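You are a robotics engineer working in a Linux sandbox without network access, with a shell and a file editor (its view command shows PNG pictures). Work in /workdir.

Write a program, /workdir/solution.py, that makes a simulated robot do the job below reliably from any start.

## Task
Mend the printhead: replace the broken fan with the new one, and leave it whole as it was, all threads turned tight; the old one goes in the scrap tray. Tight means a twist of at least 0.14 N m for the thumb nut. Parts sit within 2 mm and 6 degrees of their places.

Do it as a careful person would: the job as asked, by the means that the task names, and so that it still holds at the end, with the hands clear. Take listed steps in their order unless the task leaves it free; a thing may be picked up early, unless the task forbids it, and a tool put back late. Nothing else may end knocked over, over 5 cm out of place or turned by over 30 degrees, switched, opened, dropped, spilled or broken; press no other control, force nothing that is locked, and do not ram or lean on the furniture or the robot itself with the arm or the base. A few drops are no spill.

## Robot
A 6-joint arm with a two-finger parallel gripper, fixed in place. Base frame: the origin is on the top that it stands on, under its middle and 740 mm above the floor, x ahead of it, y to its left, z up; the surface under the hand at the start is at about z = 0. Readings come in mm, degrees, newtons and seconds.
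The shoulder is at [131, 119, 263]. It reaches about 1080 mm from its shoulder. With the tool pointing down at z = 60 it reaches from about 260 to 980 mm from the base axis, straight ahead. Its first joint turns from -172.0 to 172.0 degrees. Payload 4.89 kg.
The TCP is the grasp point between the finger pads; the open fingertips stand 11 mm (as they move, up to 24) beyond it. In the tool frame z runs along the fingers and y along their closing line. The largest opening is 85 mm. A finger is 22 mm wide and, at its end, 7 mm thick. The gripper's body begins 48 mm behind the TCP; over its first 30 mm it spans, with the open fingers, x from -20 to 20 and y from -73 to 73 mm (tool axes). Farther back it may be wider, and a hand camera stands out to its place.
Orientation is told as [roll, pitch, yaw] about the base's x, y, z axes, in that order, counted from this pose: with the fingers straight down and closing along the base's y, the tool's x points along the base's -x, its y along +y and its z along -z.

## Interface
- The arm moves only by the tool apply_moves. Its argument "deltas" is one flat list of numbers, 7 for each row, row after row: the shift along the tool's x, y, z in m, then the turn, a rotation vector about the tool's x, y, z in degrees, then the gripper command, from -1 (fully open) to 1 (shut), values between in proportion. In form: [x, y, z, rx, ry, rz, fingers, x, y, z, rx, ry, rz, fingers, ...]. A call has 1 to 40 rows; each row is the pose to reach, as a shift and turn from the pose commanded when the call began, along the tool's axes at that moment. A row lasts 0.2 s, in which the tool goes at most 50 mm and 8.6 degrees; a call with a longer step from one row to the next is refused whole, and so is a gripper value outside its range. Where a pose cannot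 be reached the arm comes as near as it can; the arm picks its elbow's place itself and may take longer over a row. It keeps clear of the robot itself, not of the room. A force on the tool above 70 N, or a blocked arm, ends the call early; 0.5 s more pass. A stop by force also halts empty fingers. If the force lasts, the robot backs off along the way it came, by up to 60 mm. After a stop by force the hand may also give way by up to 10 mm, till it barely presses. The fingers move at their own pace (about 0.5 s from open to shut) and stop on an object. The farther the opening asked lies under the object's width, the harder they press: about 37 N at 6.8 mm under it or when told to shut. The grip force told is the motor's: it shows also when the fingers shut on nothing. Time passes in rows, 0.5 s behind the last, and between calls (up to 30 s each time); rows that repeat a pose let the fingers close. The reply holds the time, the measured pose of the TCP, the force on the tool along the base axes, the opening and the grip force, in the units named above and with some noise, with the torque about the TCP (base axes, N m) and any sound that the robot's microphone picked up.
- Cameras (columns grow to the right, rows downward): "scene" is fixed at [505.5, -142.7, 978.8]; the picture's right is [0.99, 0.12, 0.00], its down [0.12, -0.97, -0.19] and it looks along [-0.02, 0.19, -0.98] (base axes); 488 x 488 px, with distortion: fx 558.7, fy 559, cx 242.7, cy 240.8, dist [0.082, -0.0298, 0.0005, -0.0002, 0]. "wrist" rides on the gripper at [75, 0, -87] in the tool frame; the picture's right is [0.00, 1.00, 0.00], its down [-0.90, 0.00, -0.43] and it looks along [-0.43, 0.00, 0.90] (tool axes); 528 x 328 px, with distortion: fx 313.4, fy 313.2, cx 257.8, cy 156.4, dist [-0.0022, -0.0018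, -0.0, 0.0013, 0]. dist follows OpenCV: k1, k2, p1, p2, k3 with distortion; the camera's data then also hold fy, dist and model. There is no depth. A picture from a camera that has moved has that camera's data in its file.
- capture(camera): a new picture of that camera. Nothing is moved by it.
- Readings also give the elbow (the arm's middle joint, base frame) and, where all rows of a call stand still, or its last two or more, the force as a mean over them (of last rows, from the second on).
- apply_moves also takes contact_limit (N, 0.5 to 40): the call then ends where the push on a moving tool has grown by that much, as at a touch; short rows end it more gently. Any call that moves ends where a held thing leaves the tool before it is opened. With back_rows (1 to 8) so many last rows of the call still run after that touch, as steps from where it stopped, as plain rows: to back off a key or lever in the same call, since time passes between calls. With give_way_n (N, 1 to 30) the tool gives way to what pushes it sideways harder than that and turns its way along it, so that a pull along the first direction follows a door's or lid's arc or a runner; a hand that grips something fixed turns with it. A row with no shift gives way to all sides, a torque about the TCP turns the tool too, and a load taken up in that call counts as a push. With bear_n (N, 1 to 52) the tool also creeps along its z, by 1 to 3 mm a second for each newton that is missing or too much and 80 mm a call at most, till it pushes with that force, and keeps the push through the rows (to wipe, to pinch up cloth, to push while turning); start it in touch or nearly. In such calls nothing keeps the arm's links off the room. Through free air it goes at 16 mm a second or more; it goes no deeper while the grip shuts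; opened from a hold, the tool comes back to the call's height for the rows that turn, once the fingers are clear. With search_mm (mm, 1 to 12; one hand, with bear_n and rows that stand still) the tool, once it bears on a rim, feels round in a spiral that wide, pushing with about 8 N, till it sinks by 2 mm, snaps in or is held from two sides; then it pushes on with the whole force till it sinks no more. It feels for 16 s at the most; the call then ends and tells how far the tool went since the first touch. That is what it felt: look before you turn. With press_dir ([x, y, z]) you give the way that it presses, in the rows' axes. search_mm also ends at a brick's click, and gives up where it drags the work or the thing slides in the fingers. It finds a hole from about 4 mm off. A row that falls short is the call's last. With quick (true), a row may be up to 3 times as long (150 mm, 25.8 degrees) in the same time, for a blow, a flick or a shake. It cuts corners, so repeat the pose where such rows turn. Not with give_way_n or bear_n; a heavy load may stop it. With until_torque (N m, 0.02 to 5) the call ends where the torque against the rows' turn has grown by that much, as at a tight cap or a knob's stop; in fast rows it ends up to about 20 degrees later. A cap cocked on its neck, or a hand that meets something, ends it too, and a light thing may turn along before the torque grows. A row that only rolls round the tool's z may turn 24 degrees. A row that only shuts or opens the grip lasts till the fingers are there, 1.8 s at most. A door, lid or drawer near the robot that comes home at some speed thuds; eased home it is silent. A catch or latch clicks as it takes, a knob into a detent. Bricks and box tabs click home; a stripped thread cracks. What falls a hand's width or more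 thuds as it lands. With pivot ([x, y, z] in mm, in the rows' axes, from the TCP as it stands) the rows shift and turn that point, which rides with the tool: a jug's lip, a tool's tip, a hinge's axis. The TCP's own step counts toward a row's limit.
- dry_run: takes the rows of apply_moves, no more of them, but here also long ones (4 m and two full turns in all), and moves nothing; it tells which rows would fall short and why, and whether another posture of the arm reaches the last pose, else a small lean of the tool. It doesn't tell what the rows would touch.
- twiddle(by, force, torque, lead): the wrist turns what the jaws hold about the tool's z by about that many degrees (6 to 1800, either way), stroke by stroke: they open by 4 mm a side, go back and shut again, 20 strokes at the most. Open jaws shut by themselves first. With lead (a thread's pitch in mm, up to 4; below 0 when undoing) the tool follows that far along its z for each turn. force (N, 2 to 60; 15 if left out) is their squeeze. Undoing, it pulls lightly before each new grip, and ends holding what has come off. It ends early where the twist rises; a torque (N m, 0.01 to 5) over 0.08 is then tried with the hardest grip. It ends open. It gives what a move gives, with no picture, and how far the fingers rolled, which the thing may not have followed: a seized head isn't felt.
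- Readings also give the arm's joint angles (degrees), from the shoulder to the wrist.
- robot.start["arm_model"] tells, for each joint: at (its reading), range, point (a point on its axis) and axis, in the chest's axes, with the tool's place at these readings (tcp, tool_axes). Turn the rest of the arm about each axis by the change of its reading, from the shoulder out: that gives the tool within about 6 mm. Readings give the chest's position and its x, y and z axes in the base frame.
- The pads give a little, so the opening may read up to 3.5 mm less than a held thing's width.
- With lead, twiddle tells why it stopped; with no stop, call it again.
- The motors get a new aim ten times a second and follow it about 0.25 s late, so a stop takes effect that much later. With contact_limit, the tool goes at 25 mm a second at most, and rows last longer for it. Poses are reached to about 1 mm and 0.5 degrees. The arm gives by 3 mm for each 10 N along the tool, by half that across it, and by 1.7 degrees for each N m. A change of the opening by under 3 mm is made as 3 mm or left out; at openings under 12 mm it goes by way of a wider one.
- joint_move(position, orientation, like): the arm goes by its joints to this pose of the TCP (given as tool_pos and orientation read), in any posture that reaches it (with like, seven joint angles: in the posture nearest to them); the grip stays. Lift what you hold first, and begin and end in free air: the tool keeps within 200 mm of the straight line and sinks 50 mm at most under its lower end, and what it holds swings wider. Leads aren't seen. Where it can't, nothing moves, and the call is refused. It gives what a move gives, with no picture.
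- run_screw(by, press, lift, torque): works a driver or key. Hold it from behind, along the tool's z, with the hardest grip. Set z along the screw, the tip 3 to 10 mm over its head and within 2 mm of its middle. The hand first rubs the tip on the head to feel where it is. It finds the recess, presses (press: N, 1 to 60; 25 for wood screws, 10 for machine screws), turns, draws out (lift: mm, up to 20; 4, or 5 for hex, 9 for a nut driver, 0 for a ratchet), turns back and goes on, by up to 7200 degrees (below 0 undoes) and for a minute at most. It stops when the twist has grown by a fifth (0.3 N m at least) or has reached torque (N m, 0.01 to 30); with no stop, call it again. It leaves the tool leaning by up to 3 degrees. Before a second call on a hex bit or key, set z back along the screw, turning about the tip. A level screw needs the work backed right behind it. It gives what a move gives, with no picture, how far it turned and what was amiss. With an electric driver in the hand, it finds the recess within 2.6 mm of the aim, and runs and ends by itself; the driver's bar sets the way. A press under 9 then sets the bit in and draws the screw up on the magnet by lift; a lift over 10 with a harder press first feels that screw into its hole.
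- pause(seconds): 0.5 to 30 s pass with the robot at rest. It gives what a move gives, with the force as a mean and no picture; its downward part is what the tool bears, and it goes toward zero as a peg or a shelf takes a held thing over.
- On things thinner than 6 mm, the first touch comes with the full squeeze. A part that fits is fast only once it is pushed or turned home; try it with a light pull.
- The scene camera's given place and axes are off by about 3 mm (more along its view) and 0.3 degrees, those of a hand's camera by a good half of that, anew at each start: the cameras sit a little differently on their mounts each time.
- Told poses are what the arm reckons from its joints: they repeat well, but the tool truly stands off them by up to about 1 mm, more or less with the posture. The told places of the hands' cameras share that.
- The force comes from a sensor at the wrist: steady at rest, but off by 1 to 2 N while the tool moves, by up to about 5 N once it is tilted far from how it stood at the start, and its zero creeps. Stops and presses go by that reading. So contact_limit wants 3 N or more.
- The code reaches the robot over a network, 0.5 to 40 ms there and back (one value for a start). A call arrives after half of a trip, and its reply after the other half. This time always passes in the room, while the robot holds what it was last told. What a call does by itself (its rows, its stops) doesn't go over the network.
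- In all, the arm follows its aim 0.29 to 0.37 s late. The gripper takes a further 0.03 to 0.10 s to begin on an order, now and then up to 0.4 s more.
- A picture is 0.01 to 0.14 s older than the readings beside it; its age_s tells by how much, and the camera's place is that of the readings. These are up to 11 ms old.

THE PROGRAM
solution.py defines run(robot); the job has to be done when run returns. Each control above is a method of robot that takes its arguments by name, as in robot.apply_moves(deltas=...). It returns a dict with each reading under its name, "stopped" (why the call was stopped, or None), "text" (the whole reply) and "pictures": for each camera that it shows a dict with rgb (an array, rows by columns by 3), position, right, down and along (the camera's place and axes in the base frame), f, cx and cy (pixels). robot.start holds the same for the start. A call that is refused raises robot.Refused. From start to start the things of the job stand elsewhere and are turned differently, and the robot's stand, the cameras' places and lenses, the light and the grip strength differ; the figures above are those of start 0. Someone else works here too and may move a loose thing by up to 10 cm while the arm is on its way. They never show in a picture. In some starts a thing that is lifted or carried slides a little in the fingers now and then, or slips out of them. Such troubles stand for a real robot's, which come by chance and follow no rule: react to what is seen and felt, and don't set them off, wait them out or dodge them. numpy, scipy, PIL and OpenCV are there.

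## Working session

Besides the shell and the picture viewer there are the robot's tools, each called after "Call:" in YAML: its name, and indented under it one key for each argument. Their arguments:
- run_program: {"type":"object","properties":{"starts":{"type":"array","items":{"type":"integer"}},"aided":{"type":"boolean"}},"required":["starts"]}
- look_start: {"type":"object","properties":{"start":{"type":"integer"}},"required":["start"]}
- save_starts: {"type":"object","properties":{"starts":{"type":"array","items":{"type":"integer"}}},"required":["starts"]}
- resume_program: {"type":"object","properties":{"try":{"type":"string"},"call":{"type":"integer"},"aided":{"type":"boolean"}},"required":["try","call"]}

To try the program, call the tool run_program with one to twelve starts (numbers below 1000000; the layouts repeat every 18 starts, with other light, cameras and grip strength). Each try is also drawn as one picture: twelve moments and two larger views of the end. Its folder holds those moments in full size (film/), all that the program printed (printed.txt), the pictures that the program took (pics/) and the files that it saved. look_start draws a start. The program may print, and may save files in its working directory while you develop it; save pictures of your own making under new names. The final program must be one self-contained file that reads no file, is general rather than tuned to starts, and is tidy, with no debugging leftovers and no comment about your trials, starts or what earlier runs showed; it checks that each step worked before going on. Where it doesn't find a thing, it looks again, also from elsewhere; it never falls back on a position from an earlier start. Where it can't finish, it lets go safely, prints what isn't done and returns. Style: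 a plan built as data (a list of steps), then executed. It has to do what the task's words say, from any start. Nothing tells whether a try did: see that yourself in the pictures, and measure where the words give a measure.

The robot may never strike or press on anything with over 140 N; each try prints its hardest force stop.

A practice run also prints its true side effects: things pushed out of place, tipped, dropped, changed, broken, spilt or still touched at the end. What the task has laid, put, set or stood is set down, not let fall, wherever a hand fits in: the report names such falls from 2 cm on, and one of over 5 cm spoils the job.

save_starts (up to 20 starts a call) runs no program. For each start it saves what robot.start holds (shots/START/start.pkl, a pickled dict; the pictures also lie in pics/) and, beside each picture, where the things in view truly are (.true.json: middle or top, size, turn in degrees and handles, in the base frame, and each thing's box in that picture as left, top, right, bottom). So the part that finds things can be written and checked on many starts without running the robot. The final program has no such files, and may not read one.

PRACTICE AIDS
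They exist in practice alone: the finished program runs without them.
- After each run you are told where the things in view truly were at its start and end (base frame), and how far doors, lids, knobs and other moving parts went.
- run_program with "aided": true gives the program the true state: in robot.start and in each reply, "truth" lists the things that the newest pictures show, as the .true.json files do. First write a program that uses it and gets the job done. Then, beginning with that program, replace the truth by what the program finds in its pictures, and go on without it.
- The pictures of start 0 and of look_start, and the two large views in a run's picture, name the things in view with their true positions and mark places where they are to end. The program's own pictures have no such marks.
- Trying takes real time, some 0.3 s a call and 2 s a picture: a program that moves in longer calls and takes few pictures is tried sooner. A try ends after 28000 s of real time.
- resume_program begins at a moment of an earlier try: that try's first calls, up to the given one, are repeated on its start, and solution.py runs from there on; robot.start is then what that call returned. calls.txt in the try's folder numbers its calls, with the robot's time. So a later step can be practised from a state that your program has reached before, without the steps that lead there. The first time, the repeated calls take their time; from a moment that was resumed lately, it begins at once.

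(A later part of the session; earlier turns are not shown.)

Call:
run_program:
  starts: [19,20,21,23,24,25,28,29]
  aided: true

```text
start 19: the program ran to its end; ended at 2245 s after 833 calls; force stops 0; side effects: none; picture: runs/017_start19/film.png
truly, at the start (base frame, mm): new fan middle [373.0, 279.0, 8.0], turned -33.0 degrees; fan duct middle [420.0, 130.0, 68.0], turned 0.0 degrees; fan guard middle [410.0, 130.0, 79.0], turned 0.0 degrees; thumb nut middle [430.0, 150.0, 91.0], turned 0.0 degrees; thumb nut middle [390.0, 110.0, 91.0], turned 0.0 degrees; broken fan middle [410.0, 130.0, 54.0], turned 0.0 degrees; scrap tray top [632.0, 158.0, 4.0], turned 70.0 degrees; scrap tray middle [632.0, 158.0, 15.0], turned 70.0 degrees; leaflet middle [482.0, 446.0, 133.0], turned 5.0 degrees
truly, at the end (base frame, mm): new fan middle [410.0, 130.0, 54.0], turned -180.0 degrees; fan duct middle [420.0, 130.0, 68.0], turned 0.0 degrees; fan guard middle [410.0, 130.0, 80.0], turned 0.0 degrees; thumb nut middle [430.0, 150.0, 92.0], turned 4.0 degrees; thumb nut middle [400.0, 41.0, 8.0], turned 115.0 degrees; broken fan middle [639.0, 160.0, 12.0], turned 70.0 degrees; scrap tray top [639.0, 159.0, 4.0], turned 66.0 degrees; scrap tray middle [639.0, 159.0, 15.0], turned 66.0 degrees; leaflet middle [480.0, 450.0, 133.0], turned 6.0 degrees
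INJECT nut 1 124.9
undo the first nut: the part slipped out of the fingers
INJECT nut 1 69.8
lay the first nut aside: the part slipped out of the fingers
INJECT nut 1 72.9
lay the first nut aside: the part slipped out of the fingers
INJECT nut 1 78.6
lay the first nut aside: the part slipped out of the fingers
INJECT guard 59.1
take the guard off: the part slipped out of the fingers
INJECT new fan 120.9
fit the new fan: the part slipped out of the fingers
INJECT new fan 122.1
fit the new fan: the part slipped out of the fingers
INJECT new fan 92.7
fit the new fan: the part slipped out of the fingers
INJECT duct 91.1
fit the duct: the part slipped out of the fingers
INJECT nut 1 128.8
tighten the first nut: the part slipped out of the fingers
tighten the first nut: nut 1 does not find its stud
tighten the first nut: nut 1 does not find its stud
tighten the first nut: nut 1 does not find its stud
INJECT nut 1 96.3
tighten the first nut: the part slipped out of the fingers
tighten the first nut: nut 1 does not find its stud
tighten the first nut: the fingers met something on the way to nut 1
tighten the first nut: the fingers met something on the way to nut 1
tighten the first nut: the fingers met something on the way to nut 1
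tighten the first nut: the fingers met something on the way to nut 1
tighten the first nut: the fingers met something on the way to nut 1
tighten the first nut: the fingers met something on the way to nut 1
tighten the first nut: the fingers met something on the way to nut 1
tighten the first nut: the fingers met something on the way to nut 1
Not done: tighten the first nut; tighten the second nut; inspect the printhead

start 20: the program ran to its end; ended at 21 s after 127 calls; force stops 0; side effects: none; picture: runs/017_start20/film.png
truly, at the start (base frame, mm): new fan middle [64.0, -517.0, 8.0], turned -40.0 degrees; fan duct middle [180.0, -469.0, 68.0], turned -90.0 degrees; fan guard middle [180.0, -460.0, 79.0], turned -90.0 degrees; thumb nut middle [200.0, -480.0, 91.0], turned -90.0 degrees; thumb nut middle [160.0, -440.0, 91.0], turned -90.0 degrees; broken fan middle [180.0, -460.0, 54.0], turned -90.0 degrees; scrap tray top [166.0, -688.0, 4.0], turned -6.0 degrees
truly, at the end (base frame, mm): new fan middle [64.0, -517.0, 8.0], turned -40.0 degrees; fan duct middle [180.0, -469.0, 68.0], turned -90.0 degrees; fan guard middle [180.0, -460.0, 79.0], turned -90.0 degrees; thumb nut middle [200.0, -480.0, 91.0], turned -90.0 degrees; thumb nut middle [160.0, -440.0, 91.0], turned -90.0 degrees; broken fan middle [180.0, -460.0, 54.0], turned -90.0 degrees; scrap tray top [166.0, -688.0, 4.0], turned -6.0 degrees
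find the printhead: the arm fell short of a pose
find the printhead: the arm fell short of a pose
find the printhead: the arm fell short of a pose
find the printhead: the arm fell short of a pose
find the printhead: the arm fell short of a pose
find the printhead: the arm fell short of a pose
find the printhead: the arm fell short of a pose
find the printhead: the arm fell short of a pose
find the printhead: the arm fell short of a pose
find the printhead: the arm fell short of a pose
find the printhead: the arm fell short of a pose
find the printhead: the arm fell short of a pose
find the printhead: the arm fell short of a pose
find the printhead: the arm fell short of a pose
Not done: find the printhead; feel the bench's height; measure the printhead; find the scrap tray; find the new fan; undo the first nut; lay the first nut aside; undo the second nut; lay the second nut aside; take the guard off; take the duct off; put the broken fan in the scrap tray; fit the new fan; fit the duct; fit the guard; tighten the first nut; tighten the second nut; inspect the printhead

start 21: the program ran to its end; ended at 1004 s after 327 calls; force stops 0; side effects: none; picture: runs/017_start21/film.png
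truly, at the start (base frame, mm): new fan middle [303.0, 674.0, 8.0], turned -111.0 degrees; fan duct middle [180.0, 781.0, 68.0], turned -90.0 degrees; fan guard middle [180.0, 790.0, 79.0], turned -90.0 degrees; thumb nut middle [200.0, 770.0, 91.0], turned -90.0 degrees; thumb nut middle [160.0, 810.0, 91.0], turned -90.0 degrees; broken fan middle [180.0, 790.0, 54.0], turned -90.0 degrees; scrap tray top [108.0, 581.0, 4.0], turned 18.0 degrees
truly, at the end (base frame, mm): new fan middle [180.0, 790.0, 53.0], turned -90.0 degrees; fan duct middle [180.0, 781.0, 68.0], turned -90.0 degrees; fan guard middle [180.0, 791.0, 79.0], turned -90.0 degrees; thumb nut middle [200.0, 770.0, 91.0], turned -16.0 degrees; thumb nut middle [160.0, 810.0, 91.0], turned 30.0 degrees; broken fan middle [108.0, 582.0, 12.0], turned -162.0 degrees; scrap tray top [108.0, 581.0, 4.0], turned 18.0 degrees; scrap tray middle [108.0, 581.0, 15.0], turned 18.0 degrees; leaflet middle [501.0, 842.0, 133.0], turned -80.0 degrees
INJECT nut 1 63.9
undo the first nut: the part slipped out of the fingers
INJECT guard 60.4
take the guard off: the part slipped out of the fingers
done: inspect the printhead

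start 23: the program ran to its end; ended at 915 s after 493 calls; force stops 1, the hardest at 70 N; side effects: none; picture: runs/017_start23/film.png
truly, at the start (base frame, mm): new fan middle [165.0, -540.0, 8.0], turned -83.0 degrees; fan duct middle [180.0, -420.0, 68.0], turned -90.0 degrees; fan guard middle [180.0, -410.0, 79.0], turned -90.0 degrees; thumb nut middle [200.0, -430.0, 91.0], turned -90.0 degrees; thumb nut middle [160.0, -390.0, 91.0], turned -90.0 degrees; broken fan middle [180.0, -410.0, 54.0], turned -90.0 degrees; scrap tray top [185.0, -670.0, 4.0], turned -90.0 degrees; leaflet middle [479.0, -449.0, 133.0], turned -84.0 degrees; scrap tray middle [185.0, -670.0, 15.0], turned -90.0 degrees
truly, at the end (base frame, mm): new fan middle [69.0, -540.0, 25.0], turned -6.0 degrees; fan duct middle [290.0, -530.0, 7.0], turned -90.0 degrees; fan guard middle [290.0, -351.0, 5.0], turned -90.0 degrees; thumb nut middle [280.0, -431.0, 8.0], turned 28.0 degrees; thumb nut middle [200.0, -310.0, 8.0], turned 56.0 degrees; broken fan middle [185.0, -670.0, 12.0], turned -90.0 degrees; scrap tray top [185.0, -670.0, 4.0], turned -90.0 degrees; scrap tray middle [185.0, -670.0, 15.0], turned -90.0 degrees; leaflet middle [479.0, -449.0, 133.0], turned -84.0 degrees
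INJECT duct 109.9
take the duct off: the part slipped out of the fingers
INJECT old fan 118.1
put the broken fan in the scrap tray: the part slipped out of the fingers
fit the new fan: the new fan is not where it was
INJECT new fan 121.8
fit the new fan: the part slipped out of the fingers
INJECT new fan 88.7
fit the new fan: the part slipped out of the fingers
INJECT new fan 82.1
fit the new fan: the part slipped out of the fingers
fit the new fan: the arm fell short of a pose
fit the new fan: the arm fell short of a pose
fit the new fan: the arm fell short of a pose
fit the new fan: the arm fell short of a pose
fit the new fan: the arm fell short of a pose
fit the new fan: the arm fell short of a pose
fit the new fan: the arm fell short of a pose
fit the new fan: the arm fell short of a pose
fit the new fan: the arm fell short of a pose
fit the new fan: the arm fell short of a pose
Not done: fit the new fan; fit the duct; fit the guard; tighten the first nut; tighten the second nut; inspect the printhead
withdraw the hand: the arm fell short of a pose
withdraw the hand: the arm fell short of a pose
withdraw the hand: the arm fell short of a pose
withdraw the hand: the arm fell short of a pose
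withdraw the hand: the arm fell short of a pose
withdraw the hand: the arm fell short of a pose
withdraw the hand: the arm fell short of a pose
withdraw the hand: the arm fell short of a pose
withdraw the hand: the arm fell short of a pose
withdraw the hand: the arm fell short of a pose
withdraw the hand: the arm fell short of a pose
withdraw the hand: the arm fell short of a pose
withdraw the hand: the arm fell short of a pose
withdraw the hand: the arm fell short of a pose

start 24: the program ran to its end; ended at 1122 s after 402 calls; force stops 0; side effects: none; picture: runs/017_start24/film.png
truly, at the start (base frame, mm): new fan middle [467.0, -314.0, 8.0], turned 53.0 degrees; fan duct middle [353.0, -311.0, 68.0], turned -45.0 degrees; fan guard middle [346.0, -304.0, 79.0], turned -45.0 degrees; thumb nut middle [375.0, -304.0, 91.0], turned -45.0 degrees; thumb nut middle [318.0, -304.0, 91.0], turned -45.0 degrees; broken fan middle [346.0, -304.0, 54.0], turned -45.0 degrees; scrap tray top [433.0, -455.0, 4.0], turned 69.0 degrees; scrap tray middle [433.0, -455.0, 15.0], turned 69.0 degrees; leaflet middle [603.0, -144.0, 133.0], turned -37.0 degrees
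truly, at the end (base frame, mm): new fan middle [346.0, -304.0, 53.0], turned 45.0 degrees; fan duct middle [353.0, -311.0, 68.0], turned -45.0 degrees; fan guard middle [346.0, -303.0, 79.0], turned -45.0 degrees; thumb nut middle [375.0, -304.0, 91.0], turned 98.0 degrees; thumb nut middle [318.0, -304.0, 91.0], turned 108.0 degrees; broken fan middle [432.0, -455.0, 12.0], turned -111.0 degrees; scrap tray top [433.0, -455.0, 4.0], turned 69.0 degrees; scrap tray middle [433.0, -455.0, 15.0], turned 69.0 degrees; leaflet middle [603.0, -144.0, 133.0], turned -37.0 degrees
undo the second nut: the part slipped out of the fingers
INJECT new fan 97.9
fit the new fan: the part slipped out of the fingers
INJECT duct 90.2
fit the duct: the part slipped out of the fingers
tighten the second nut: the nut 2 is not where it was
done: inspect the printhead

start 25: the program ran to its end; ended at 1111 s after 597 calls; force stops 1, the hardest at 70 N; side effects: none; picture: runs/017_start25/film.png
truly, at the start (base frame, mm): new fan middle [546.0, -333.0, 8.0], turned 45.0 degrees; fan duct middle [495.0, -240.0, 68.0], turned -45.0 degrees; fan guard middle [488.0, -233.0, 79.0], turned -45.0 degrees; thumb nut middle [516.0, -233.0, 91.0], turned -45.0 degrees; thumb nut middle [460.0, -233.0, 91.0], turned -45.0 degrees; broken fan middle [488.0, -233.0, 54.0], turned -45.0 degrees; scrap tray top [675.0, -414.0, 4.0], turned -45.0 degrees; thing middle [385.0, 286.0, 83.0], turned 135.0 degrees; leaflet middle [714.0, -145.0, 133.0], turned -49.0 degrees
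truly, at the end (base frame, mm): new fan middle [488.0, -233.0, 54.0], turned -136.0 degrees; fan duct middle [495.0, -240.0, 68.0], turned -45.0 degrees; fan guard middle [488.0, -234.0, 80.0], turned -45.0 degrees; thumb nut middle [544.0, -246.0, 15.0], turned 138.0 degrees; thumb nut middle [417.0, -294.0, 8.0], turned 73.0 degrees; broken fan middle [675.0, -414.0, 12.0], turned -45.0 degrees; scrap tray top [675.0, -414.0, 4.0], turned -45.0 degrees; leaflet middle [714.0, -145.0, 133.0], turned -49.0 degrees; scrap tray middle [675.0, -414.0, 15.0], turned -45.0 degrees
INJECT duct 107.1
take the duct off: the part slipped out of the fingers
INJECT new fan 121.5
fit the new fan: the part slipped out of the fingers
fit the new fan: the new fan is not where it was
fit the new fan: the new fan is not where it was
INJECT new fan 66.9
fit the new fan: the part slipped out of the fingers
INJECT new fan 94.3
fit the new fan: the part slipped out of the fingers
INJECT duct 96.7
fit the duct: the part slipped out of the fingers
tighten the first nut: the part slipped out of the fingers
tighten the first nut: the arm fell short of a pose
tighten the first nut: the arm fell short of a pose
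tighten the first nut: the hand met something on its way
tighten the first nut: the arm fell short of a pose
tighten the first nut: the hand met something on its way down
tighten the first nut: the arm fell short of a pose
tighten the first nut: the hand met something on its way down
tighten the first nut: the arm fell short of a pose
tighten the first nut: the arm fell short of a pose
tighten the first nut: the arm fell short of a pose
tighten the first nut: the arm fell short of a pose
tighten the first nut: the arm fell short of a pose
tighten the first nut: the arm fell short of a pose
Not done: tighten the first nut; tighten the second nut; inspect the printhead
withdraw the hand: the arm fell short of a pose

start 28: the program ran to its end; ended at 1142 s after 447 calls; force stops 0; side effects: none; picture: runs/017_start28/film.png
truly, at the start (base frame, mm): new fan middle [197.0, 811.0, 8.0], turned 66.0 degrees; fan duct middle [180.0, 680.0, 68.0], turned -90.0 degrees; fan guard middle [180.0, 690.0, 79.0], turned -90.0 degrees; thumb nut middle [200.0, 670.0, 91.0], turned -90.0 degrees; thumb nut middle [160.0, 710.0, 91.0], turned -90.0 degrees; broken fan middle [180.0, 690.0, 54.0], turned -90.0 degrees; scrap tray top [185.0, 430.0, 4.0], turned -90.0 degrees
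truly, at the end (base frame, mm): new fan middle [180.0, 690.0, 53.0], turned 90.0 degrees; fan duct middle [180.0, 681.0, 68.0], turned -90.0 degrees; fan guard middle [180.0, 690.0, 79.0], turned -90.0 degrees; thumb nut middle [200.0, 670.0, 91.0], turned -17.0 degrees; thumb nut middle [160.0, 710.0, 91.0], turned 115.0 degrees; broken fan middle [183.0, 433.0, 12.0], turned -89.0 degrees; scrap tray top [185.0, 430.0, 4.0], turned -90.0 degrees; scrap tray middle [185.0, 430.0, 15.0], turned -90.0 degrees; leaflet middle [496.0, 594.0, 133.0], turned -82.0 degrees
INJECT old fan 62.9
put the broken fan in the scrap tray: the part slipped out of the fingers
INJECT new fan 121.4
fit the new fan: the part slipped out of the fingers
fit the new fan: the arm fell short of a pose
INJECT nut 2 74.7
tighten the second nut: the part slipped out of the fingers
done: inspect the printhead

start 29: the program ran to its end; ended at 2367 s after 1529 calls; force stops 0; side effects: none; picture: runs/017_start29/film.png
truly, at the start (base frame, mm): new fan middle [312.0, -306.0, 8.0], turned 84.0 degrees; fan duct middle [424.0, -240.0, 68.0], turned -45.0 degrees; fan guard middle [417.0, -233.0, 79.0], turned -45.0 degrees; thumb nut middle [445.0, -233.0, 91.0], turned -45.0 degrees; thumb nut middle [389.0, -233.0, 91.0], turned -45.0 degrees; broken fan middle [417.0, -233.0, 54.0], turned -45.0 degrees; scrap tray top [557.0, -392.0, 4.0], turned -99.0 degrees; scrap tray middle [557.0, -392.0, 15.0], turned -99.0 degrees
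truly, at the end (base frame, mm): 
INJECT duct 95.3
take the duct off: the part slipped out of the fingers
INJECT duct 59.4
take the duct off: the part slipped out of the fingers
INJECT old fan 110.8
put the broken fan in the scrap tray: the part slipped out of the fingers
fit the guard: the guard is not where it was
INJECT guard 119.9
fit the guard: the part slipped out of the fingers
INJECT nut 2 126.5
tighten the second nut: the part slipped out of the fingers
INJECT nut 2 69.2
tighten the second nut: the part slipped out of the fingers
tighten the second nut: the nut 2 does not get upright
tighten the second nut: the nut 2 does not get upright
INJECT nut 2 52.1
tighten the second nut: the part slipped out of the fingers
INJECT nut 2 71.8
tighten the second nut: the part slipped out of the fingers
tighten the second nut: the nut 2 does not get upright
tighten the second nut: the nut 2 does not get upright
INJECT nut 2 67.5
tighten the second nut: the part slipped out of the fingers
tighten the second nut: the nut 2 does not get upright
tighten the second nut: the nut 2 does not get upright
tighten the second nut: the nut 2 does not get upright
tighten the second nut: the nut 2 does not get upright
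tighten the second nut: the nut 2 does not get upright
Not done: tighten the second nut; inspect the printhead
```

```bash
cd /workdir; ls dev; wc -l dev/*.py; cat dev/tr.sh; head -c 3000 runs/017_start20/printed.txt
```

```text
a.py
arm.py
base0.py
base1.py
bench.py
build.py
crop.py
e1.py
e2.py
ed.py
exp.py
find.py
geo.py
grasp.py
job.py
mont.py
p1.py
rect.py
rp.py
shapes.py
slides.py
t1.py
t2.py
t3.py
tr.sh
v1
wrap.py
    20 dev/a.py
   168 dev/arm.py
    31 dev/base0.py
    45 dev/base1.py
   217 dev/bench.py
    14 dev/build.py
     9 dev/crop.py
    35 dev/e1.py
    50 dev/e2.py
     5 dev/ed.py
    27 dev/exp.py
   263 dev/find.py
   160 dev/geo.py
    58 dev/grasp.py
   580 dev/job.py
    18 dev/mont.py
    43 dev/p1.py
    16 dev/rect.py
    34 dev/rp.py
   130 dev/shapes.py
    15 dev/slides.py
    33 dev/t1.py
    24 dev/t2.py
    26 dev/t3.py
    62 dev/wrap.py
  2083 total
#!/bin/bash
# tr.sh run pattern before after [width]
grep -v capture /workdir/runs/$1/trace.txt | sed -E 's/TRUE \[\(/T /; s/  +/ /g; s/stopped in row ([0-9]+): the force on the tool changed.*/TOUCH \1/; s/ Tz[-0-9.]+//' | cut -c1-${5:-175} | grep -E -m${6:-1} -B$3 -A$4 "$2"
find the printhead: the arm fell short of a pose
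find the printhead: the arm fell short of a pose
find the printhead: the arm fell short of a pose
find the printhead: the arm fell short of a pose
find the printhead: the arm fell short of a pose
find the printhead: the arm fell short of a pose
find the printhead: the arm fell short of a pose
find the printhead: the arm fell short of a pose
find the printhead: the arm fell short of a pose
find the printhead: the arm fell short of a pose
find the printhead: the arm fell short of a pose
find the printhead: the arm fell short of a pose
find the printhead: the arm fell short of a pose
find the printhead: the arm fell short of a pose
Not done: find the printhead; feel the bench's height; measure the printhead; find the scrap tray; find the new fan; undo the first nut; lay the first nut aside; undo the second nut; lay the second nut aside; take the guard off; take the duct off; put the broken fan in the scrap tray; fit the new fan; fit the duct; fit the guard; tighten the first nut; tighten the second nut; inspect the printhead
```

```bash
cd /workdir; cat dev/job.py
```

```text
from grasp import *
#--
# ---------------------------------------------------------------- the work

PITCH = 0.8
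ON_TIP = 4.8
TIGHTENING_TORQUE = 0.2
LOOK_Z, SURVEY_Z = 135.0, 340.0
NEAREST, FARTHEST = 305.0, 885.0


class Missing(Setback):
    """A thorough search found nothing."""


class Job:
    def __init__(self, robot):
        self.arm = Arm(robot)
        self.bench = Bench(robot, self.arm)
        self.held = self.in_hand = self.gripped = None
        self.reach = {}
        self.survey, self.bad_spots, self.bad_grasps = [], [], []

    # -- getting about

    def least_heights(self, hands):
        """For each pose, how high the hand must be to clear all on the bench, with what it holds."""
        bench, points = self.bench, hand_points(self.arm.opening)
        if bench.tall is None:
            return np.full(len(hands), SURVEY_Z)
        if self.held is not None:
            corners = kind(self.held).shape.corners
            box = grid(*(np.linspace(low, high, count) for low, high, count in zip(corners.min(0), corners.max(0), (8, 8, 2))))
            points = np.vstack([points, apply(self.in_hand, box)])
        margin, clearance = (8, 6) if self.held is not None else (16, 12)
        points = apply(hands, points)
        ground = np.maximum(bench.terrain(self.held).at(points, margin), bench.level + kind("tray").height)
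        return (ground + clearance - points[..., 2]).max(1) + hands[:, 2, 3]

    def travel(self, goal, rest=2):
        """Up, across and down to a pose. A part is carried low, so that a slip does little harm."""
        arm = self.arm
        across = np.array([arm.hand, *arm.way(lifted(goal, arm.at[2] - goal[2, 3]), 30 if self.held is None else 10)])
        floor = max(min(arm.at[2], goal[2, 3]), self.bench.level + LOOK_Z * (self.held is None))
        least = ndimage.maximum_filter1d(np.maximum(self.least_heights(across), floor), 3)
        least[[0, -1]] = np.maximum(least[[0, -1]], (arm.at[2], goal[2, 3]))
        steps = np.arange(len(across))
        across[:, 2, 3] = (least - 25 * np.abs(steps - steps[:, None])).max(1)
        gently = min(35.0, across[-1, 2, 3] - goal[2, 3]) if goal[2, 3] < self.bench.level + LOOK_Z - 5 else 0
        try:
            arm.follow([*arm.way(across[0], 25), *across, *arm.way(lifted(goal, gently), 25, across[-1])], rest)
        except Bump:
            self.bench.bumps.append(arm.at)
            arm.rise(30)
            raise
        if gently > 0.5 and not arm.move(goal, pace=5, rest=rest, guard=6):
            self.bad_spots.append(goal)
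            arm.rise(15)
            raise Setback("the hand met something on its way down")

    def over(self, xy, z, wrist):
        """A clear hand pose with this wrist angle over a place, or as near to it as the arm gets."""
        arm, bench = self.arm, self.bench
        outward = np.asarray(xy)[:2] - arm.pillar
        xy = arm.pillar + unit(outward) * np.clip(np.linalg.norm(outward), NEAREST, FARTHEST - 0.2 * z)
        for place in np.linspace(xy, arm.at[:2] if bench.head is None else bench.head[:2, 3], 7):
            hand = pose((*place, bench.level + z), arm.heading(place) - wrist)
            hand = lifted(hand, max(0.0, self.least_heights(hand[None])[0] - hand[2, 3]))
            if arm.reaches(hand):
                break
        return hand

    def within_reach(self, xy):
        """Whether the upright hand gets down to the bench all round this place."""
        cell = tuple(40 * np.round(xy / 40))
        if cell not in self.reach:
            around = ring(50, self.bench.level + 20, 6, cell)
            self.reach[cell] = self.arm.reaches(*(pose(place, self.arm.heading(place)) for place in around))
        return self.reach[cell]

    def look_from(self, goal):
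        self.travel(goal)
        return self.bench.look()

    def look_round(self, xy, z, wrists=(-135, -45, 45, 135)):
        self.arm.open_to(FULL_OPENING)
        return (self.look_from(self.over(xy, z, wrist)) for wrist in sorted(wrists, reverse=self.arm.joints[6] > 0))

    def scan(self, xy, z, wrists=(-120, 0, 120)):
        """Looks at a place from several sides, and adds what they show to the map."""
        looks = []
        for look in self.look_round(xy, z, wrists):
            self.bench.extend_map([look])
            looks.append(look)
        return looks

    def best_hand(self, hands, costs):
        """The index of the cheapest hand pose that the arm reaches."""
        arm = self.arm
        wrists = np.abs([arm.wrist(hand) for hand in hands])
        costs = costs + wrists / 250 + 1000 * (wrists > WRIST_RANGE)
        for _ in range(12):
            best = int(np.argmin(costs))
            if arm.reaches(hands[best]):
                return best
            alike = (hands[:, :3, 2] @ hands[best, :3, 2] > 0.97) & (np.linalg.norm(hands[:, :3, 3] - hands[best, :3, 3], axis=1) < 30)
            costs = costs + 5 * alike + 1000 * (np.arange(len(hands)) == best)
        raise Setback("the arm does not reach there")

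    # -- the survey

    def find_head(self):
        arm, bench = self.arm, self.bench
        arm.open_to(FULL_OPENING)
        sweep = [arm.pillar + pose(yaw=bearing)[:2, 0] * distance
                 for bearing in (0, 35, 70, 105, 70, 35, 0, -35, -70, -105) for distance in (330, 620)]
        for lookout in [None, arm.at] + sweep:
            guesses = [] if lookout is None else guess_heads(self.look_from(self.over(lookout, SURVEY_Z, 0)))
            if any(self.confirm_head(guess) for guess in (guesses + guess_heads(bench.look("scene")))[:3]):
                return bench.extend_map(self.survey)
        raise Missing("the printhead is nowhere to be seen")

    def confirm_head(self, guess):
        """Looks from four sides, high up; the head must show at one place from several of them."""
        self.survey, heads = [], []
        for look in self.look_round(guess[:2, 3], SURVEY_Z):
            self.survey.append(look)
            heads += [head for head in guess_heads(look) if apart(head, guess) < 40][:1]
            if len(self.survey) == 2 and not heads:
                return False
        middle = np.median([head[:3, 3] for head in heads], axis=0)
        heads = [head for head in heads if apart(head, pose(middle)) < 7]
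        if len(heads) < 2:
            return False
        yaw = yaw_of(heads[0]) + np.mean([wrap(yaw_of(head) - yaw_of(heads[0]), 180) for head in heads])
        self.bench.head = max((pose(middle, yaw + turn) for turn in (0, 180)),
                              key=lambda head: sum(spout_share(look, head) for look in self.survey))
        self.bench.where = {name: self.bench.seat(name) for name in ("guard", "duct", "old fan")}
        self.bench.where.update({name: self.bench.seat(name, stud) for name, stud in NUTS.items()})
        return True

    def feel_bench(self):
        """Touches the bench with the fingertips to learn its height."""
        arm, bench = self.arm, self.bench
        arm.open_to(30)
        hand = self.free_spot(pose((0, 0, finger_reach(30))), 25, 30, 30)
        self.travel(lifted(hand, 14), rest=0)
        if arm.rise(-26, pace=1.2, guard=4) or arm.at[2] > hand[2, 3] + 6:
            self.bad_spots.append(hand)
            raise Setback("no bare bench under the hand")
        bench.head[2, 3] = arm.at[2] - finger_reach(arm.opening)
        arm.rise(10)

    def measure_head(self):
        bench = self.bench
        mount, head, share = calibrate(list(self.look_round(bench.head[:2, 3], LOOK_Z)), bench.head)
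        note("calibrate", as_vector(mount), as_vector(head), share)
        if share < 0.55:
            raise Setback("the printhead's edges do not fit the pictures")
        bench.mount, bench.head = mount, pose(head[:3, 3], yaw_of(head))
        bench.where = {name: bench.seat(name, NUTS.get(name, (0, 0))) for name in bench.where}

    def find(self, name):
        """Finds a thing that stands somewhere near the head."""
        bench = self.bench
        bench.lose(name)
        self.locate(name, self.survey)

    # -- finding and taking

    def locate(self, name, looks=()):
        """The pose of a thing; if it is lost, by a search that widens from its last known place."""
        bench = self.bench
        if name not in bench.lost:
            return bench.where[name]
        last, tried = bench.where[name][:2, 3], []

        def search():
            yield looks
            yield self.scan(last, 230)
            yield self.scan(last, SURVEY_Z, (-135, -45, 45, 135))
            for around in ring(200, count=6, middle=bench.head[:2, 3]):
                yield self.scan(around, SURVEY_Z) + [bench.look("scene")]

        for views in search():
            points = bench.sightings(views, name)
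            for _ in range(3):
                points = [point for point in points if all(np.linalg.norm(point - other) > 25 for other in tried)]
                if points:
                    tried.append(points[0])
                    high = name == "tray" or apart(pose(points[0]), bench.head) > 280
                    if bench.identify(self.scan(points[0], LOOK_Z + 65 * high), name, points[0]):
                        bench.extend_map([])
                        return bench.where[name]
        raise Missing(f"the {name} is nowhere to be seen")

    def choose_grasp(self, name, m):
        """The grasp that is clearest of other things and leaves the least to do."""
        arm, bench = self.arm, self.bench
        options = [grasp for grasp in grasps(name) if upright_enough(m @ grasp.hand)]
        hands = m @ np.array([grasp.hand for grasp in options])
        costs = np.array([grasp.cost + tilt_of(hand) / 60 for grasp, hand in zip(options, hands)])
        terrain, widths = bench.terrain(name), np.array([grasp.width for grasp in options])
        for width in set(widths):
            some = widths == width
            lowest = apply(hands[some], hand_points(width))[..., 2].min(1)
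            costs[some] += crowding(terrain, hands[some], width + PLAY) + 10 * np.maximum(0, bench.level + 0.9 - lowest)
        for bad in self.bad_grasps:
            costs += 4 * ((np.linalg.norm(hands[:, :3, 3] - bad[:3, 3], axis=1) < 12) & (np.abs(hands[:, :3, 1] @ bad[:3, 1]) > 0.9)
                          & (hands[:, :3, 2] @ bad[:3, 2] > 0.97))
        if kind(name).shape is not NUT:
            costs += [self.mounting(name, inv(grasp.hand), bench.seat(name))[0] if grasp.square else 0 for grasp in options]
        best = self.best_hand(hands, costs)
        note("grasp", name, as_vector(options[best].hand), options[best].width, options[best].cost, float(costs[best]))
        return options[best]

    def pick_up(self, name):
        """Takes a part and lifts it clear; True if it is held squarely from above."""
        arm, bench = self.arm, self.bench
        m = self.locate(name)
        on_studs = apart(m, bench.head) < 45 and m[2, 3] > bench.level + 45
        for _ in range(3):
            grasp = self.choose_grasp(name, m)
            arm.open_to(grasp.width + PLAY)
            planned = m @ grasp.hand
            self.travel(planned @ pose((0, 0, max(36, on_studs * (bench.level + 122 - planned[2, 3])))))
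            m = bench.confirm(name)
            m = pose(m[:3, 3], yaw_of(m)) if tilt_of(m) < 2 else m
            hand = m @ grasp.hand
            if apart(hand, planned) < 3:
                break
        self.close_on(name, hand, grasp)
        foot = kind(name).shape.foot(m) - bench.level
        if not arm.rise(max(8, on_studs * (STUD_TOP + 4 - foot)), pace=4, guard=14):
            arm.rise(hand[2, 3] - arm.at[2], pace=4, guard=6)
            self.bad_grasps.append(hand)
            self.let_go()
            raise Setback(f"the {name} does not come free")
        return grasp.square

    def close_on(self, name, hand, grasp):
        """Comes down on a part, grips it and sees how it sits in the fingers."""
        arm, before = self.arm, self.arm.hand
        arrived = arm.move(hand, pace=4, guard=7)
        if arrived:
            arm.settle(hand, within=0.6)
        if not (arrived and arm.grip(grasp.width)):
            self.bad_grasps.append(hand)
            self.bench.lose(name)
            arm.open_to(grasp.width + PLAY)
            arm.move(before, pace=10)
            raise Setback(f"the fingers did not get hold of the {name}")
        self.hold(name, inv(grasp.hand))

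    def hold(self, name, in_hand):
        """Notes what has just been gripped; its height is known, its place across is seen."""
        self.held, self.in_hand, self.gripped = name, in_hand, in_hand
        seen = self.see_held((1.5, 1.5, 0.3))
        self.gripped = self.in_hand
        return seen

    def see_held(self, give=(0.4, 0.4, 2.5)):
        """Learns from a new picture how far the part has slid in the fingers; True if the picture showed it."""
        expected = self.gripped if kind(self.held).shape is NUT else self.in_hand
        m = self.bench.fit_held(self.held, self.arm.hand @ expected, give)
        if m is not None:
            self.in_hand = inv(self.arm.hand) @ m
        return m is not None

    def fetch(self, name):
        """Takes a part squarely from above, turning it upright on the bench first if need be."""
        for _ in range(5):
            if self.pick_up(name):
                return
            self.lay_aside()
        raise Setback(f"the {name} does not get upright")

    # -- setting down

    def free_spot(self, stance, radius, wanted, opening):
        """A hand pose like `stance`, turned and shifted to bare bench nearby that has the wanted room round it."""
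        arm, bench = self.arm, self.bench
        terrain = bench.terrain(self.held)
        places = grid(span(320, 10), span(320, 10)) + bench.head[:2, 3]
        bare = bench.bare.at(places) - radius
        room = np.minimum(bare + 25, terrain.distances(terrain.values < bench.level + 1).at(places) - radius)
        reach = np.linalg.norm(places - arm.pillar, axis=1)
        costs = np.linalg.norm(places - arm.at[:2], axis=1) / 60 + 5 * np.maximum(0, 1 - room / wanted)
        costs += 50 * ((bare < 6) | (room < 8) | (reach < NEAREST) | (reach > FARTHEST - 15))
        costs += np.maximum(0, np.linalg.norm(places - bench.head[:2, 3], axis=1) + radius - 200) / 20
        for bad in self.bad_spots:
            costs += 10 * (np.linalg.norm(places - bad[:2, 3], axis=1) < 50)
        nearest = list(itertools.islice((k for k in np.argsort(costs) if self.within_reach(places[k])), 70))
        if not nearest:
            raise Setback("no free place is within reach")
        turns = span(165, 15)[1::2]
        hands = np.array([pose((*places[k], bench.level), yaw_of(arm.hand) + turn) @ stance for k in nearest for turn in turns])
        costs = np.add.outer(costs[nearest], np.abs(turns) / 150).ravel() + crowding(terrain, hands, opening)
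        best = self.best_hand(hands, costs)
        note("spot", hands[best][:3, 3], float(costs[best]))
        return hands[best]

    def stance(self):
        """The hand's pose over the origin with the held part standing there, as nearly upright as may be."""
        ways = ways_to_lay(self.held, self.in_hand, self.arm.load)
        return ways[0][1] if ways else pose((0, 0, -kind(self.held).shape.foot(self.in_hand)))

    def lower_onto(self, hand):
        """Lowers the held part till it touches; True if that is at about the height of this pose."""
        return not self.arm.move(lifted(hand, -12), pace=1.6, guard=4) and self.arm.at[2] - hand[2, 3] < 7

    def let_go(self, play=PLAY):
        """Opens the fingers, draws them back and sees that the part stays where it was put."""
        arm, name = self.arm, self.held
        self.bench.remember(name, arm.hand @ self.in_hand)
        self.held = None
        arm.open_to(arm.load + play)
        arm.move(arm.hand @ pose((0, 0, 40)), pace=10, rest=2)
        return self.bench.confirm(name)

    def lay_aside(self):
        """Sets the held part down on bare bench."""
        for _ in range(4):
            stance = self.stance()
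            part = stance @ self.in_hand
            radius = np.linalg.norm(apply(part, kind(self.held).shape.corners)[:, :2], axis=1).max()
            wanted = 28 if max(tilt_of(part), tilt_of(stance)) < 20 else 65
            hand = self.free_spot(stance, radius, wanted, self.arm.load + PLAY)
            self.travel(lifted(hand, 10))
            self.see_held()
            hand = hand @ inv(stance) @ self.stance()
            if np.linalg.norm(as_vector(inv(hand) @ self.arm.hand)[3:]) > 2:
                self.arm.move(lifted(hand, 10), pace=4, guard=6)
            if self.lower_onto(hand):
                break
            self.bad_spots.append(hand)
        self.let_go()

    # -- taking apart

    def nut_height_from_above(self, stud, wrist):
        self.arm.open_to(38)
        return self.bench.nut_height(self.look_from(lifted(self.at_nut(stud, 0, wrist), 26)), stud)

    def at_nut(self, stud, height, wrist):
        """The hand pose for turning a nut that stands this far over its seat."""
        middle = self.bench.seat("nut", stud)[:3, 3]
        return pose(middle + (0, 0, height + finger_reach(22) - 3.5), self.arm.heading(middle) - wrist)

    def go_to_nut(self, name, height, wrist):
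        hand = self.at_nut(NUTS[name], height, wrist)
        self.bench.remember(name, lifted(self.bench.seat(name, NUTS[name]), height))
        if not self.arm.move(hand, pace=4, guard=8):
            raise Setback(f"the fingers met something on the way to {name}")
        self.arm.settle(hand, within=0.6)
        self.arm.open_to(29)

    def unscrew(self, name):
        arm, bench, stud = self.arm, self.bench, NUTS[name]
        height = self.nut_height_from_above(stud, 75)
        for _ in range(8):
            if height is None:
                return bench.lose(name)
            self.go_to_nut(name, height, 75)
            if arm.twiddle(-1800, PITCH, 0.5):
                self.hold(name, pose((0, 0, 3.5 - finger_reach(22))))
                if arm.rise(10, pace=3, guard=8):
                    return self.lay_aside()
                self.held = None
                arm.open_to(34)
            height = bench.nut_height(bench.look(), stud)
        raise Setback(f"{name} does not come off")

    def take_off(self, name):
        """Sees to it that a part lies upright on the bench, away from the head."""
        bench = self.bench
        for _ in range(6):
            m = self.locate(name)
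            if apart(m, bench.head) > 80 and tilt_of(m) < 3 and m[2, 3] < bench.level + kind(name).height / 2 + 2.5:
                return
            self.pick_up(name)
            self.lay_aside()
        raise Setback(f"the {name} does not get to lie on the bench")

    def in_tray(self, m):
        local = inv(self.locate("tray")) @ m
        return bool((np.abs(local[:2, 3]) < 35).all() and local[2, 3] < -1)

    def scrap(self, name):
        arm, bench = self.arm, self.bench
        if self.in_tray(self.locate(name)):
            return
        self.fetch(name)
        tray, stance = bench.where["tray"], self.stance()
        hands = np.array([pose((*tray[:2, 3], bench.level + TRAY_FLOOR), yaw_of(tray) + turn) @ stance for turn in range(0, 360, 90)])
        turning = np.array([abs(arm.wrist(hand) - arm.joints[6]) for hand in hands])
        hand = hands[self.best_hand(hands, crowding(bench.terrain(name), hands, 58) + turning / 100)]
        self.travel(lifted(hand, 34))
        self.see_held()
        moved = bench.confirm("tray", [apply(arm.hand @ self.in_hand, FAN.corners)]) @ inv(tray)
        hand = pose((*apply(moved, hand[:3, 3])[:2], hand[2, 3]), yaw_of(hand))
        arm.move(lifted(hand, 34), pace=5)
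        if not (arm.move(lifted(hand, 8), pace=4, guard=5) and self.lower_onto(lifted(hand, self.stance()[2, 3] - stance[2, 3]))):
            bench.lose("tray")
            raise Setback("something is in the way in the tray")
        if not self.in_tray(self.let_go(play=8)):
            raise Setback(f"the {name} is not in the tray")

    # -- putting together

    def mounting(self, name, in_hand, goal):
        """The handiest hand pose that puts a held part at the goal, and its cost."""
        hands = [goal @ pose(yaw=turn) @ inv(in_hand) for turn in range(0, 360, kind(name).period)]
        if kind(name).shape is NUT:
            return min(((abs(self.arm.wrist(hand) + 60), hand) for hand in hands), key=lambda option: option[0])
        return min(((abs(self.arm.wrist(hand)) / 150 + 20 * (abs(self.arm.wrist(hand)) > WRIST_RANGE - 5)
                     + (abs(wrap(yaw_of(hand) - yaw_of(goal), 180)) > 45), hand) for hand in hands), key=lambda option: option[0])

    def line_up(self, name, seat, gap):
        """Brings the held part over its seat, its foot this far over the studs' tips."""
        arm, own = self.arm, kind(name)
        over = lifted(seat, STUD_TOP + gap + own.height / 2 - own.seat)
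        if apart(arm.hand, over) > 15:
            self.travel(lifted(self.mounting(name, self.in_hand, over)[1], 4))
            self.see_held()
        for _ in range(4):
            if tilt_of(self.in_hand) > (6 if own.shape is NUT else 11) or abs(self.in_hand[0, 3]) > (2.2 if own.shape is NUT else 12):
                raise Setback(f"the {name} has slid in the fingers")
            hand = self.mounting(name, self.in_hand, over)[1]
            arm.move(hand, pace=10, rest=1)
            arm.settle(hand, within=0.35)
            if not self.see_held():
                raise Setback(f"the {name} sits badly in the fingers")
            error = inv(over) @ arm.hand @ self.in_hand
            if np.linalg.norm(error[:2, 3]) < (0.7 if own.shape is NUT else 0.5) and tilt_of(error) < 1.2:
                return

    def is_seated(self, name, m):
        error = inv(self.bench.seat(name)) @ m
        return (np.linalg.norm(error[:2, 3]) < 1.8 and abs(error[2, 3]) < 1.5 and tilt_of(error) < 3
                and abs(wrap(yaw_of(error), kind(name).period)) < 3)

    def mount(self, name):
        if self.is_seated(name, self.locate(name)):
            return
        self.fetch(name)
        seat = self.bench.seat(name)
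        for _ in range(4):
            self.line_up(name, seat, 3)
            if self.thread_on(name, seat):
                if not self.is_seated(name, self.let_go()):
                    raise Setback(f"the {name} is not on its seat")
                return
        raise Setback(f"the {name} does not go onto the studs")

    def thread_on(self, name, seat):
        """Lowers the lined-up plate down the studs; True if it gets to its seat."""
        arm, start = self.arm, self.arm.hand

        def left():
            return (arm.hand @ self.in_hand)[2, 3] - seat[2, 3]

        for _ in range(5):
            arm.rise(-left() - 3, pace=2, guard=7)
            self.see_held()
            note("threading", left(), as_vector(inv(seat) @ arm.hand @ self.in_hand), arm.force)
            if left() < 2.5:
                return True
            if start[2, 3] - arm.at[2] < 5.5:
                break
            arm.move(self.mounting(name, self.in_hand, lifted(seat, left() + 0.5))[1], pace=2, guard=10)
        arm.rise(start[2, 3] - arm.at[2], pace=3, guard=20)
        return False

    def start_nut(self, name):
        """Fetches a nut and sets it on the tip of its stud."""
        arm, seat = self.arm, self.bench.seat(name, NUTS[name])
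        self.fetch(name)
        on_tip = lifted(seat, ON_TIP)
        for _ in range(5):
            self.line_up(name, seat, 3)
            if arm.rise(-11, pace=0.8, guard=4):
                break
            nut = arm.hand @ self.in_hand
            seen = self.hold(name, inv(arm.hand) @ lifted(nut, on_tip[2, 3] - nut[2, 3]))
            note("nut on tip", nut[2, 3] - seat[2, 3], apart(arm.hand @ self.in_hand, seat), arm.force)
            if seen and apart(arm.hand @ self.in_hand, seat) < 1.3:
                self.held = None
                return self.bench.remember(name, on_tip)
            arm.rise(6)
        arm.rise(12)
        raise Setback(f"{name} does not find its stud")

    def screw_on(self, name):
        arm, bench, stud = self.arm, self.bench, NUTS[name]
        height = None
        if apart(self.locate(name), bench.seat(name, stud)) < 3:
            height = self.nut_height_from_above(stud, -75)
        if height is None:
            self.start_nut(name)
        for _ in range(8):
            if height is not None:
                self.go_to_nut(name, height, -75)
            arm.twiddle(1800, PITCH, TIGHTENING_TORQUE)
            tight = "rose to the torque" in arm.stopped
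            arm.open_to(33)
            height = bench.nut_height(bench.look(), stud)
            if height is None:
                bench.lose(name)
                raise Setback(f"{name} has left its stud")
            bench.remember(name, lifted(bench.seat(name, stud), height))
            if tight and height < 1.2:
                return
        raise Setback(f"{name} does not get tight")

    def inspect(self):
        bench = self.bench
        look, = self.look_round(bench.head[:2, 3], LOOK_Z, (0,))
        heights = [bench.nut_height(look, stud) for stud in STUDS]
        if any(height is None or height > 1.2 for height in heights):
            raise Setback("a nut is not down on the guard")

    # -- after a setback, and at the end

    def empty_hand(self):
        """Sets down what is held, or notes where it was lost."""
        if self.held is not None and self.arm.load is None:
            self.bench.lose(self.held, self.arm.hand @ self.in_hand)
            self.held = None
        if self.held is not None:
            self.lay_aside()

    def withdraw(self):
        self.arm.rise(max(0.0, self.bench.level + 250 - self.arm.at[2]))


PLAN = [
    ("find the printhead", Job.find_head, ()),
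    ("feel the bench's height", Job.feel_bench, ()),
    ("measure the printhead", Job.measure_head, ()),
    ("find the scrap tray", Job.find, ("tray",)),
    ("find the new fan", Job.find, ("new fan",)),
    ("undo the first nut", Job.unscrew, ("nut 1",)),
    ("lay the first nut aside", Job.take_off, ("nut 1",)),
    ("undo the second nut", Job.unscrew, ("nut 2",)),
    ("lay the second nut aside", Job.take_off, ("nut 2",)),
    ("take the guard off", Job.take_off, ("guard",)),
    ("take the duct off", Job.take_off, ("duct",)),
    ("put the broken fan in the scrap tray", Job.scrap, ("old fan",)),
    ("fit the new fan", Job.mount, ("new fan",)),
    ("fit the duct", Job.mount, ("duct",)),
    ("fit the guard", Job.mount, ("guard",)),
    ("tighten the first nut", Job.screw_on, ("nut 1",)),
    ("tighten the second nut", Job.screw_on, ("nut 2",)),
    ("inspect the printhead", Job.inspect, ()),
]
PATIENCE = 14


def attempt(job, title, step, arguments):
    patience = PATIENCE
    while patience > 0:
        try:
            job.empty_hand()
            step(job, *arguments)
            return True
        except (Setback, job.arm.robot.Refused) as trouble:
            print(f"{title}: {trouble}")
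            patience -= 7 if isinstance(trouble, Missing) else 1
    return False


def run(robot):
    job = Job(robot)
    for number, (title, step, arguments) in enumerate(PLAN):
        if not attempt(job, title, step, arguments):
            print("Not done: " + "; ".join(entry[0] for entry in PLAN[number:]))
            break
        print(f"done: {title}")
    attempt(job, "withdraw the hand", Job.withdraw, ())
```

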